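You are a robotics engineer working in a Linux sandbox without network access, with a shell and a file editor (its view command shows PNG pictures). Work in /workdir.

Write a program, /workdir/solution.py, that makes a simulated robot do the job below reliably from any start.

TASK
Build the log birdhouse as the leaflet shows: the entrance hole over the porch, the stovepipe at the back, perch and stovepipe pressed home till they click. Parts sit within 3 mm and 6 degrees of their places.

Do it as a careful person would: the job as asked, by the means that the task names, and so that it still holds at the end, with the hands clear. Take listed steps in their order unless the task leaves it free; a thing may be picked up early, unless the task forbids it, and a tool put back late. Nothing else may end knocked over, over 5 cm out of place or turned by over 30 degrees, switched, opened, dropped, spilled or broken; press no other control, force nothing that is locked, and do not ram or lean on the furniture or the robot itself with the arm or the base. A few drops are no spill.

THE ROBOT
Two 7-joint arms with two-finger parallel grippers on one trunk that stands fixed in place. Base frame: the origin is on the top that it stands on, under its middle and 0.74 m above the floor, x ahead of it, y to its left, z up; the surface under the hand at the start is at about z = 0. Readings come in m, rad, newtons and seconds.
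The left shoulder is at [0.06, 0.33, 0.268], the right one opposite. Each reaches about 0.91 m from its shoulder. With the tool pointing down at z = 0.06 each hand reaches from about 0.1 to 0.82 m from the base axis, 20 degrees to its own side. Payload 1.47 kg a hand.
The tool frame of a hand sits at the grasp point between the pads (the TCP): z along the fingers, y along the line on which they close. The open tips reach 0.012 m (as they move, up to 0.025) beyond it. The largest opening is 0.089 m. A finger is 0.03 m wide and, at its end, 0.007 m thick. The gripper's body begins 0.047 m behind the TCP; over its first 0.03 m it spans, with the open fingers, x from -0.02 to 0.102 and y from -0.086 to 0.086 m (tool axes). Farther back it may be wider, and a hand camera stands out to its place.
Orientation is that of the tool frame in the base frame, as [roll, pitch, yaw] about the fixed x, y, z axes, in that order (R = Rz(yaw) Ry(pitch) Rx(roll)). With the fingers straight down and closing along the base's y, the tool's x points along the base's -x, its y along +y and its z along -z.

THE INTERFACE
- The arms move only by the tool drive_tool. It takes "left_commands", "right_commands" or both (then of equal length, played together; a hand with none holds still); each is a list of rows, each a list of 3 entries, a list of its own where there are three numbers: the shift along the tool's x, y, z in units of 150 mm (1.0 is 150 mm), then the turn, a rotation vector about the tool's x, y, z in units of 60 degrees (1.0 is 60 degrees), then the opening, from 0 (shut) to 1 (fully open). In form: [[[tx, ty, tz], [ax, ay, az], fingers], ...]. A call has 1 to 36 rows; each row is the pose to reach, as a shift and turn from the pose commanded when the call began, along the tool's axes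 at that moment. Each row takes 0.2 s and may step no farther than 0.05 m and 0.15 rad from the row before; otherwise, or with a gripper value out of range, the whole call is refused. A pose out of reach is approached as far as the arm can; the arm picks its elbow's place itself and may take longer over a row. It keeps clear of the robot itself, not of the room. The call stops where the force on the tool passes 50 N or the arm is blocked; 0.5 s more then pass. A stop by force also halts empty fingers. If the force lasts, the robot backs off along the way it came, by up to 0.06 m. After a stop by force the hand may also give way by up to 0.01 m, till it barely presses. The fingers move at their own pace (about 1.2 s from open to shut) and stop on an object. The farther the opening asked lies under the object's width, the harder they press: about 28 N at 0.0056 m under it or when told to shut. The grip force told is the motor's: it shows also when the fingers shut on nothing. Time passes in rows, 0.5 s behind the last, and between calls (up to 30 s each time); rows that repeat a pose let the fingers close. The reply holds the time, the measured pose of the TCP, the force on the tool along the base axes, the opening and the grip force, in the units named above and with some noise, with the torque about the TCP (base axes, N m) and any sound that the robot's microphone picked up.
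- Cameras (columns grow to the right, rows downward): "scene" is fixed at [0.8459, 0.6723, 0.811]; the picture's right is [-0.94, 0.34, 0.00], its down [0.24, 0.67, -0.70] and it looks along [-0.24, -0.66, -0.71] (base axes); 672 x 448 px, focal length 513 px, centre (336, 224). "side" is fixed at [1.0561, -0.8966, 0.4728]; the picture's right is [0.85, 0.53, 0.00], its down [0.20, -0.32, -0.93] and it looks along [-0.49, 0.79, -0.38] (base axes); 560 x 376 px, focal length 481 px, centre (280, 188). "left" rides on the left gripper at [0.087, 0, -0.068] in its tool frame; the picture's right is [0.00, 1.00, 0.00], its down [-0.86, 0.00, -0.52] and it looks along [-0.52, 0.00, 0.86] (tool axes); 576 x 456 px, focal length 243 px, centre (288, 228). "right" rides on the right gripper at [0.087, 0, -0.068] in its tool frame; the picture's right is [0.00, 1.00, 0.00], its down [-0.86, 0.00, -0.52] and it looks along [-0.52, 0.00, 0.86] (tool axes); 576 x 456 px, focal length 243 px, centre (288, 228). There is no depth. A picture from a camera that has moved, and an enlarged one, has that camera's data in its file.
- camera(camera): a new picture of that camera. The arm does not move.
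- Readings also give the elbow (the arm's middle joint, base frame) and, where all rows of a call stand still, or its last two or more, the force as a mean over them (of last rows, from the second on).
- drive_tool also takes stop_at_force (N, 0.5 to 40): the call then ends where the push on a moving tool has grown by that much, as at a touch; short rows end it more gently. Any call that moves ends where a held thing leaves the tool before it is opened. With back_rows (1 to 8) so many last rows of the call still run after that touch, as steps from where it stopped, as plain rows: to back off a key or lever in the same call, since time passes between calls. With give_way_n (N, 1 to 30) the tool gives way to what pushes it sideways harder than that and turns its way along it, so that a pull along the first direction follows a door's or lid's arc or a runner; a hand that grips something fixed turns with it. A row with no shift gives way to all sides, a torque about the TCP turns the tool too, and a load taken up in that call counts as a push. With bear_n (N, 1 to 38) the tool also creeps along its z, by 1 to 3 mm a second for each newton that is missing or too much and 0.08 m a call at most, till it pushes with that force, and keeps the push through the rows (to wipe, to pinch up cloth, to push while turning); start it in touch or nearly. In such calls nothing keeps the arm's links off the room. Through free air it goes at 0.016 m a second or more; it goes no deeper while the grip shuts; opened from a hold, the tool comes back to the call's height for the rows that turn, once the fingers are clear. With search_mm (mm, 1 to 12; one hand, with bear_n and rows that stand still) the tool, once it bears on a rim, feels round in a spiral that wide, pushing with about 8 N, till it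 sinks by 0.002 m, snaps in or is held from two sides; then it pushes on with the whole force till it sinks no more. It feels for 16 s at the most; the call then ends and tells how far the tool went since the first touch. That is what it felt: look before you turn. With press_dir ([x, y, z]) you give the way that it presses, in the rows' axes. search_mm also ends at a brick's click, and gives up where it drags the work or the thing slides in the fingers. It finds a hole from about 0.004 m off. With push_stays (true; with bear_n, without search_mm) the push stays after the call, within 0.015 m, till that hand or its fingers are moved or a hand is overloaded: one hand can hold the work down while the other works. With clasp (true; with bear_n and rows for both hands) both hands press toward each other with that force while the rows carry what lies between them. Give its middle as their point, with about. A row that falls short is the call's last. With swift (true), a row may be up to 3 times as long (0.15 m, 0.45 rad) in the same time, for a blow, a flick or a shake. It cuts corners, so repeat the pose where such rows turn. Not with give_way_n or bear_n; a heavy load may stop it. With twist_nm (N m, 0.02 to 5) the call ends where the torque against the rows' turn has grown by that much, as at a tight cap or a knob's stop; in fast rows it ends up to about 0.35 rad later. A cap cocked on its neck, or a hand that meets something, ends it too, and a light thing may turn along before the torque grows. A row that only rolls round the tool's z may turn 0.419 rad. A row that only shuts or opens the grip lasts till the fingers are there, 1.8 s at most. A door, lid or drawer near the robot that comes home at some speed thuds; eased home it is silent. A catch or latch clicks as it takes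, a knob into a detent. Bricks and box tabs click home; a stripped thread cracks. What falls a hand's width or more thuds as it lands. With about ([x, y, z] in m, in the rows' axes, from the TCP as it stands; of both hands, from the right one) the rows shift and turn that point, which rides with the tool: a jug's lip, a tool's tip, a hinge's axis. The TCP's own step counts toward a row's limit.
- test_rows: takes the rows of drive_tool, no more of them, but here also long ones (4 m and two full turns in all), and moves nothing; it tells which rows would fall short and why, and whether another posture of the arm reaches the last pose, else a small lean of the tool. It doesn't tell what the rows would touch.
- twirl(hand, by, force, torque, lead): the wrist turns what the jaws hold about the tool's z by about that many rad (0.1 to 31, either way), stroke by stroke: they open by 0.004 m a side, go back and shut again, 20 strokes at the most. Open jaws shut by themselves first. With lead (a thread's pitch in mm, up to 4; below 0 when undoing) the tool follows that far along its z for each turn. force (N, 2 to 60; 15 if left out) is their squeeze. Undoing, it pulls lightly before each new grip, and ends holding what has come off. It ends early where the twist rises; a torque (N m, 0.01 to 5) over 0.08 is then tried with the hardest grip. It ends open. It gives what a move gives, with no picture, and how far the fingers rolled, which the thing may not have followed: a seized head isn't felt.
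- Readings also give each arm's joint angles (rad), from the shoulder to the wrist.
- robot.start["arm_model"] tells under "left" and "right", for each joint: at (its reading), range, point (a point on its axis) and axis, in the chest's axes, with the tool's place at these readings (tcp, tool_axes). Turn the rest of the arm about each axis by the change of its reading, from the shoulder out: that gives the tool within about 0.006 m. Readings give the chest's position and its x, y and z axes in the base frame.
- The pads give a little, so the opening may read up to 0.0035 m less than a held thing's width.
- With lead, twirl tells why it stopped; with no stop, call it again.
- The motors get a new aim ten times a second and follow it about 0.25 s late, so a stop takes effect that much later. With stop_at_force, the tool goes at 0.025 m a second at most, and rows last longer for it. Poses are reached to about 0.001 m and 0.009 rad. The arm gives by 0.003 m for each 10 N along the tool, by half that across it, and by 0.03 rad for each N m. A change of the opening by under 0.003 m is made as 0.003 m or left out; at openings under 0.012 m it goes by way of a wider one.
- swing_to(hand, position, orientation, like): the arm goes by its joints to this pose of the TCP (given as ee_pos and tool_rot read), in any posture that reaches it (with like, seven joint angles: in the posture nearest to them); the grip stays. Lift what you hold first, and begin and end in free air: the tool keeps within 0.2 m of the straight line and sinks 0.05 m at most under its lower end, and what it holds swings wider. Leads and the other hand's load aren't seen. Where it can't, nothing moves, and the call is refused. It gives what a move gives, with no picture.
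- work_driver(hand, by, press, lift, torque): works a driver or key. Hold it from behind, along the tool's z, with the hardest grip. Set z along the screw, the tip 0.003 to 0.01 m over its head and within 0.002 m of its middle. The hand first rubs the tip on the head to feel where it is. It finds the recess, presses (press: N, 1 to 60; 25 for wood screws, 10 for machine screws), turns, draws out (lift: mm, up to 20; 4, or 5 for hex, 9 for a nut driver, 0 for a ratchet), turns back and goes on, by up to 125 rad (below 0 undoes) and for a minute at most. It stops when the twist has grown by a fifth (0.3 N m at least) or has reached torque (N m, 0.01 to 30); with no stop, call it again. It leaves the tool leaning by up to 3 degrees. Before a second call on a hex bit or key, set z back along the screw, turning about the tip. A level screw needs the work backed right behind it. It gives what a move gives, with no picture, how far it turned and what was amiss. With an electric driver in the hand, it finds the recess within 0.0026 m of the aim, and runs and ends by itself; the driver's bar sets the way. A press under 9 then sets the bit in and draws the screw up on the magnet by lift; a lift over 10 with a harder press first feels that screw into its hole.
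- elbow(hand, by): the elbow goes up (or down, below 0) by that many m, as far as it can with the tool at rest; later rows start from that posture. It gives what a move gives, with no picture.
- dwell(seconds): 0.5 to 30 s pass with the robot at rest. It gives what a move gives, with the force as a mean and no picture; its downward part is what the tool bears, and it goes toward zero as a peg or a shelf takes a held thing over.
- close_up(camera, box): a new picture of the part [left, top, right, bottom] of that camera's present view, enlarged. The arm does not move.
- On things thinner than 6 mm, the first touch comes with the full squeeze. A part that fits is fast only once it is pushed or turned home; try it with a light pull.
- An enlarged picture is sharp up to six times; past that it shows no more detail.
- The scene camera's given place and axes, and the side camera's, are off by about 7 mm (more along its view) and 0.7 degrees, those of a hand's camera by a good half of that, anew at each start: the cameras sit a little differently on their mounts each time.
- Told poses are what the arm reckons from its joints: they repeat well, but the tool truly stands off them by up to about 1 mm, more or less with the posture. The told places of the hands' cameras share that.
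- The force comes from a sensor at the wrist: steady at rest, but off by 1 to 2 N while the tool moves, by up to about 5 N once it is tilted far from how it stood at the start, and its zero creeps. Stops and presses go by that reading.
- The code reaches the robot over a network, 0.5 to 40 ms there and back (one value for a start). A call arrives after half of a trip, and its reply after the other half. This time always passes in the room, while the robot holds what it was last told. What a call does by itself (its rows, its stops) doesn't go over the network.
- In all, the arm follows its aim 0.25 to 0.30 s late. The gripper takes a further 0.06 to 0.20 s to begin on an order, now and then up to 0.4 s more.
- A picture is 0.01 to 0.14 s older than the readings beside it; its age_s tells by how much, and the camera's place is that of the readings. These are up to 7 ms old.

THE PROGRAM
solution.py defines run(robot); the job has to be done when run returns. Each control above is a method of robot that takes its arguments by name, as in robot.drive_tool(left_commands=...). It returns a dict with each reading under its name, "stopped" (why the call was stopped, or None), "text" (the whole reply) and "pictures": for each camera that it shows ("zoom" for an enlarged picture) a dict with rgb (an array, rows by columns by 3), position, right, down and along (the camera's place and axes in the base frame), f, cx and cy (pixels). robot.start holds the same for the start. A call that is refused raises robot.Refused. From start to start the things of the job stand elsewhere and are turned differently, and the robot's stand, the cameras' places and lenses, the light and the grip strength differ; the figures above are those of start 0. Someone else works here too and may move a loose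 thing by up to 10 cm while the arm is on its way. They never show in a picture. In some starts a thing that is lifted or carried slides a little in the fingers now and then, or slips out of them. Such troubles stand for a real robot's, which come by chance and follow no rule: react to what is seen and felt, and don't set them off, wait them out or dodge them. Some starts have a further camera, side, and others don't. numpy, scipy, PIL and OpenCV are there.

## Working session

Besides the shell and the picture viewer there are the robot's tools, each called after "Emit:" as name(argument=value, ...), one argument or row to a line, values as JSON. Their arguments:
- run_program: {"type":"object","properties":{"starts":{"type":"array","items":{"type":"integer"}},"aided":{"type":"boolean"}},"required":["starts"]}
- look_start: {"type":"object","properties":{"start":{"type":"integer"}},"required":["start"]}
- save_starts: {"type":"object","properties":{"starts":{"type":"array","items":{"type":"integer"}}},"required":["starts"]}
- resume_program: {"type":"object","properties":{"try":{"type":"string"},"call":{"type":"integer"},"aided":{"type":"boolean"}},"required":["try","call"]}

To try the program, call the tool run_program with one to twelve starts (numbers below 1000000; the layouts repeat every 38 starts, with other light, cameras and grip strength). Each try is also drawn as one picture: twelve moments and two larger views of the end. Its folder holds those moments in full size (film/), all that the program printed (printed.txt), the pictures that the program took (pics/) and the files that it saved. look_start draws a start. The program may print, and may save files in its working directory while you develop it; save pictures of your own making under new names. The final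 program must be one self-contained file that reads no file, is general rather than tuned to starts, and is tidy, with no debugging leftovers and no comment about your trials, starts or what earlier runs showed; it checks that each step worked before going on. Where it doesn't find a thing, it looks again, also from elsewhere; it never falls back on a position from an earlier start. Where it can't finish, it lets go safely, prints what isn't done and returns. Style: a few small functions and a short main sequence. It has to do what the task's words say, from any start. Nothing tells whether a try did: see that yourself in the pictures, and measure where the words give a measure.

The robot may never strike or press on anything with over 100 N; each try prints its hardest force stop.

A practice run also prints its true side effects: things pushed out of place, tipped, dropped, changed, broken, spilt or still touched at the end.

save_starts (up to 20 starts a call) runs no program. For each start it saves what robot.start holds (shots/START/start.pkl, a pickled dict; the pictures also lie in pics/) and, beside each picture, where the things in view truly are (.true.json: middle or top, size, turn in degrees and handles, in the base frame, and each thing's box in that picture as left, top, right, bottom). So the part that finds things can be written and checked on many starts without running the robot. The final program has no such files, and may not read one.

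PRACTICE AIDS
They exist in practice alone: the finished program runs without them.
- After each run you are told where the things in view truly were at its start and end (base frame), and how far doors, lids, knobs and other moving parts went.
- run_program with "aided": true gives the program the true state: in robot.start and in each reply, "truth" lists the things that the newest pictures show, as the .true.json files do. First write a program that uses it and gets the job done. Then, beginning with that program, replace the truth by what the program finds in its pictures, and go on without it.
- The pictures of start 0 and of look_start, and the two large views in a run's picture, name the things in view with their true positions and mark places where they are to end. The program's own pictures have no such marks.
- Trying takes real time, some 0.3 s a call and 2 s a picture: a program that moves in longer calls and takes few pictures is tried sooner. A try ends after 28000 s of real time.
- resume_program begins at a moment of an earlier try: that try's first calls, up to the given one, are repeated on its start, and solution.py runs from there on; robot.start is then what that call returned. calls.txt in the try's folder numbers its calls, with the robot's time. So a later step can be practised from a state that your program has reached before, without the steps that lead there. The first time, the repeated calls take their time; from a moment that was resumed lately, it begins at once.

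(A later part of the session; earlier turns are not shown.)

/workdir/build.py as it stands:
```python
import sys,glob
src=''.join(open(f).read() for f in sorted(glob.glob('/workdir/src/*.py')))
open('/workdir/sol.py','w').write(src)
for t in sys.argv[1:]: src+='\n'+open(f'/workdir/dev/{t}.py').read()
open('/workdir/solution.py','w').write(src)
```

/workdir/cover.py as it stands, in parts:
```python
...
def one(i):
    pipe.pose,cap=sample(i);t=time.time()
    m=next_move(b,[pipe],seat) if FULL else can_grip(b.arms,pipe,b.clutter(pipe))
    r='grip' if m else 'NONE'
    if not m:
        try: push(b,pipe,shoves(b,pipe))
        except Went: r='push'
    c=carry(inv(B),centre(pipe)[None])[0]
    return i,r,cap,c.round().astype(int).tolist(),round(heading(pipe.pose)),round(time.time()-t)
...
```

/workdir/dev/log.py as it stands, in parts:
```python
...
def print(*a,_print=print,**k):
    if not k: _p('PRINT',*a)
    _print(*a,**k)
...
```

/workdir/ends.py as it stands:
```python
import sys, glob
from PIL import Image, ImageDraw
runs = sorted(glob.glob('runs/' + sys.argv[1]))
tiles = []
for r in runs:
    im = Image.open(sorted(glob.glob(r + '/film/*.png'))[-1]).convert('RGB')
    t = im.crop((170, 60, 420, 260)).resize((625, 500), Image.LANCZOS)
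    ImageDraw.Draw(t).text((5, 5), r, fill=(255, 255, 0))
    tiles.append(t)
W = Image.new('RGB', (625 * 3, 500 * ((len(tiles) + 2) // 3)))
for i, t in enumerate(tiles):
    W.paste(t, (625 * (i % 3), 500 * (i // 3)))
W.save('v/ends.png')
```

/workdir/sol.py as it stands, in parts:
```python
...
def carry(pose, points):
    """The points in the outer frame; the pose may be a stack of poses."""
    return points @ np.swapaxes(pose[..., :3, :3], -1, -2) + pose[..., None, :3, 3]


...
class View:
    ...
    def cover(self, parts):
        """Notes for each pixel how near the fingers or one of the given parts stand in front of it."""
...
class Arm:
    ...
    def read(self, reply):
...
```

View /workdir/v/ends.png

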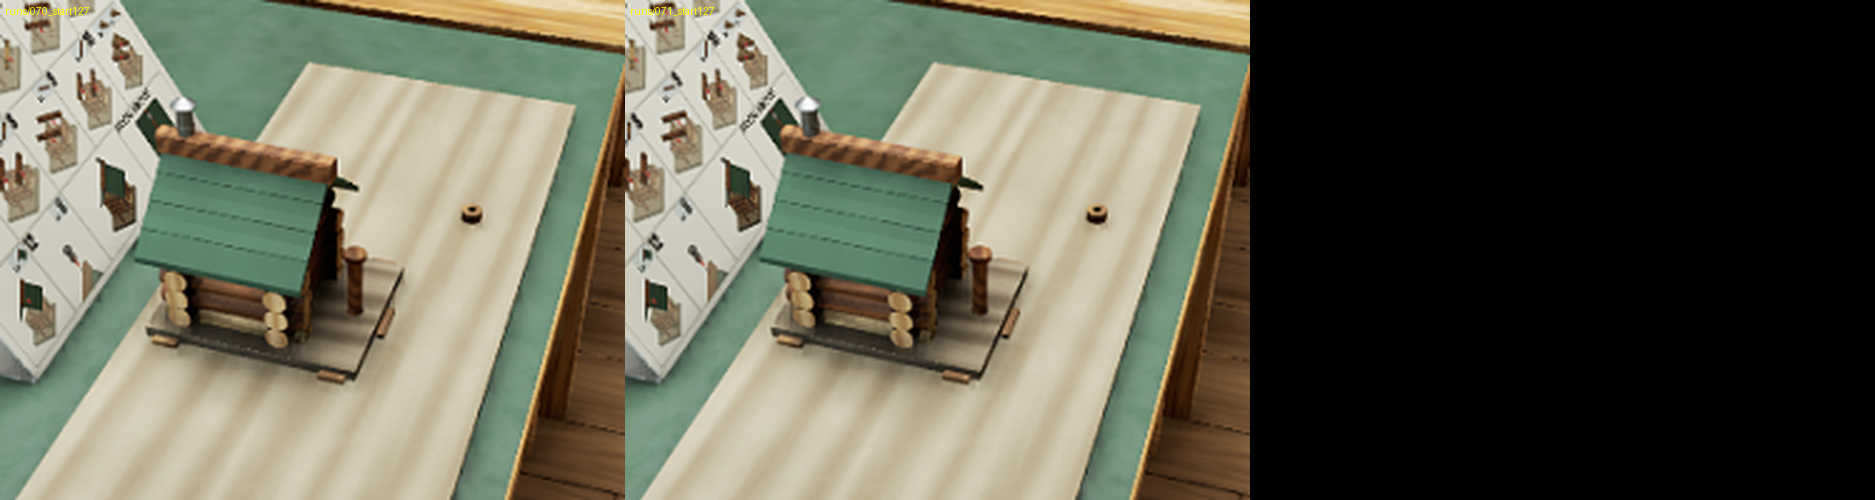

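```bash
cd /workdir && python3 build.py && python3 - <<'E'
s=open('/workdir/cover.py').read()
s=s.replace("    c=carry(inv(B),centre","    if FULL: print(i,r,int(cap),m and round(m.cost,1),m and m.seat is not None,round(time.time()-t),end=' | ',flush=True)\n    c=carry(inv(B),centre")
open('/workdir/cover.py','w').write(s)
E
time timeout 560 python3 cover.py runs/069_start127 40 full
```

```text
1 grip 0 7.6 True 6 | 0 grip 0 12.6 False 145 | 2 grip 1 18.0 False 154 | 3 NONE 1 None None 31 | 5 grip 1 20.2 False 112 | 4 grip 1 17.0 False 133 | 6 grip 0 10.7 False 147 | 8 grip 0 7.7 True 5 | 7 grip 1 25.4 False 159 | 
real	9m20.015s
user	0m0.849s
sys	0m0.099s
```

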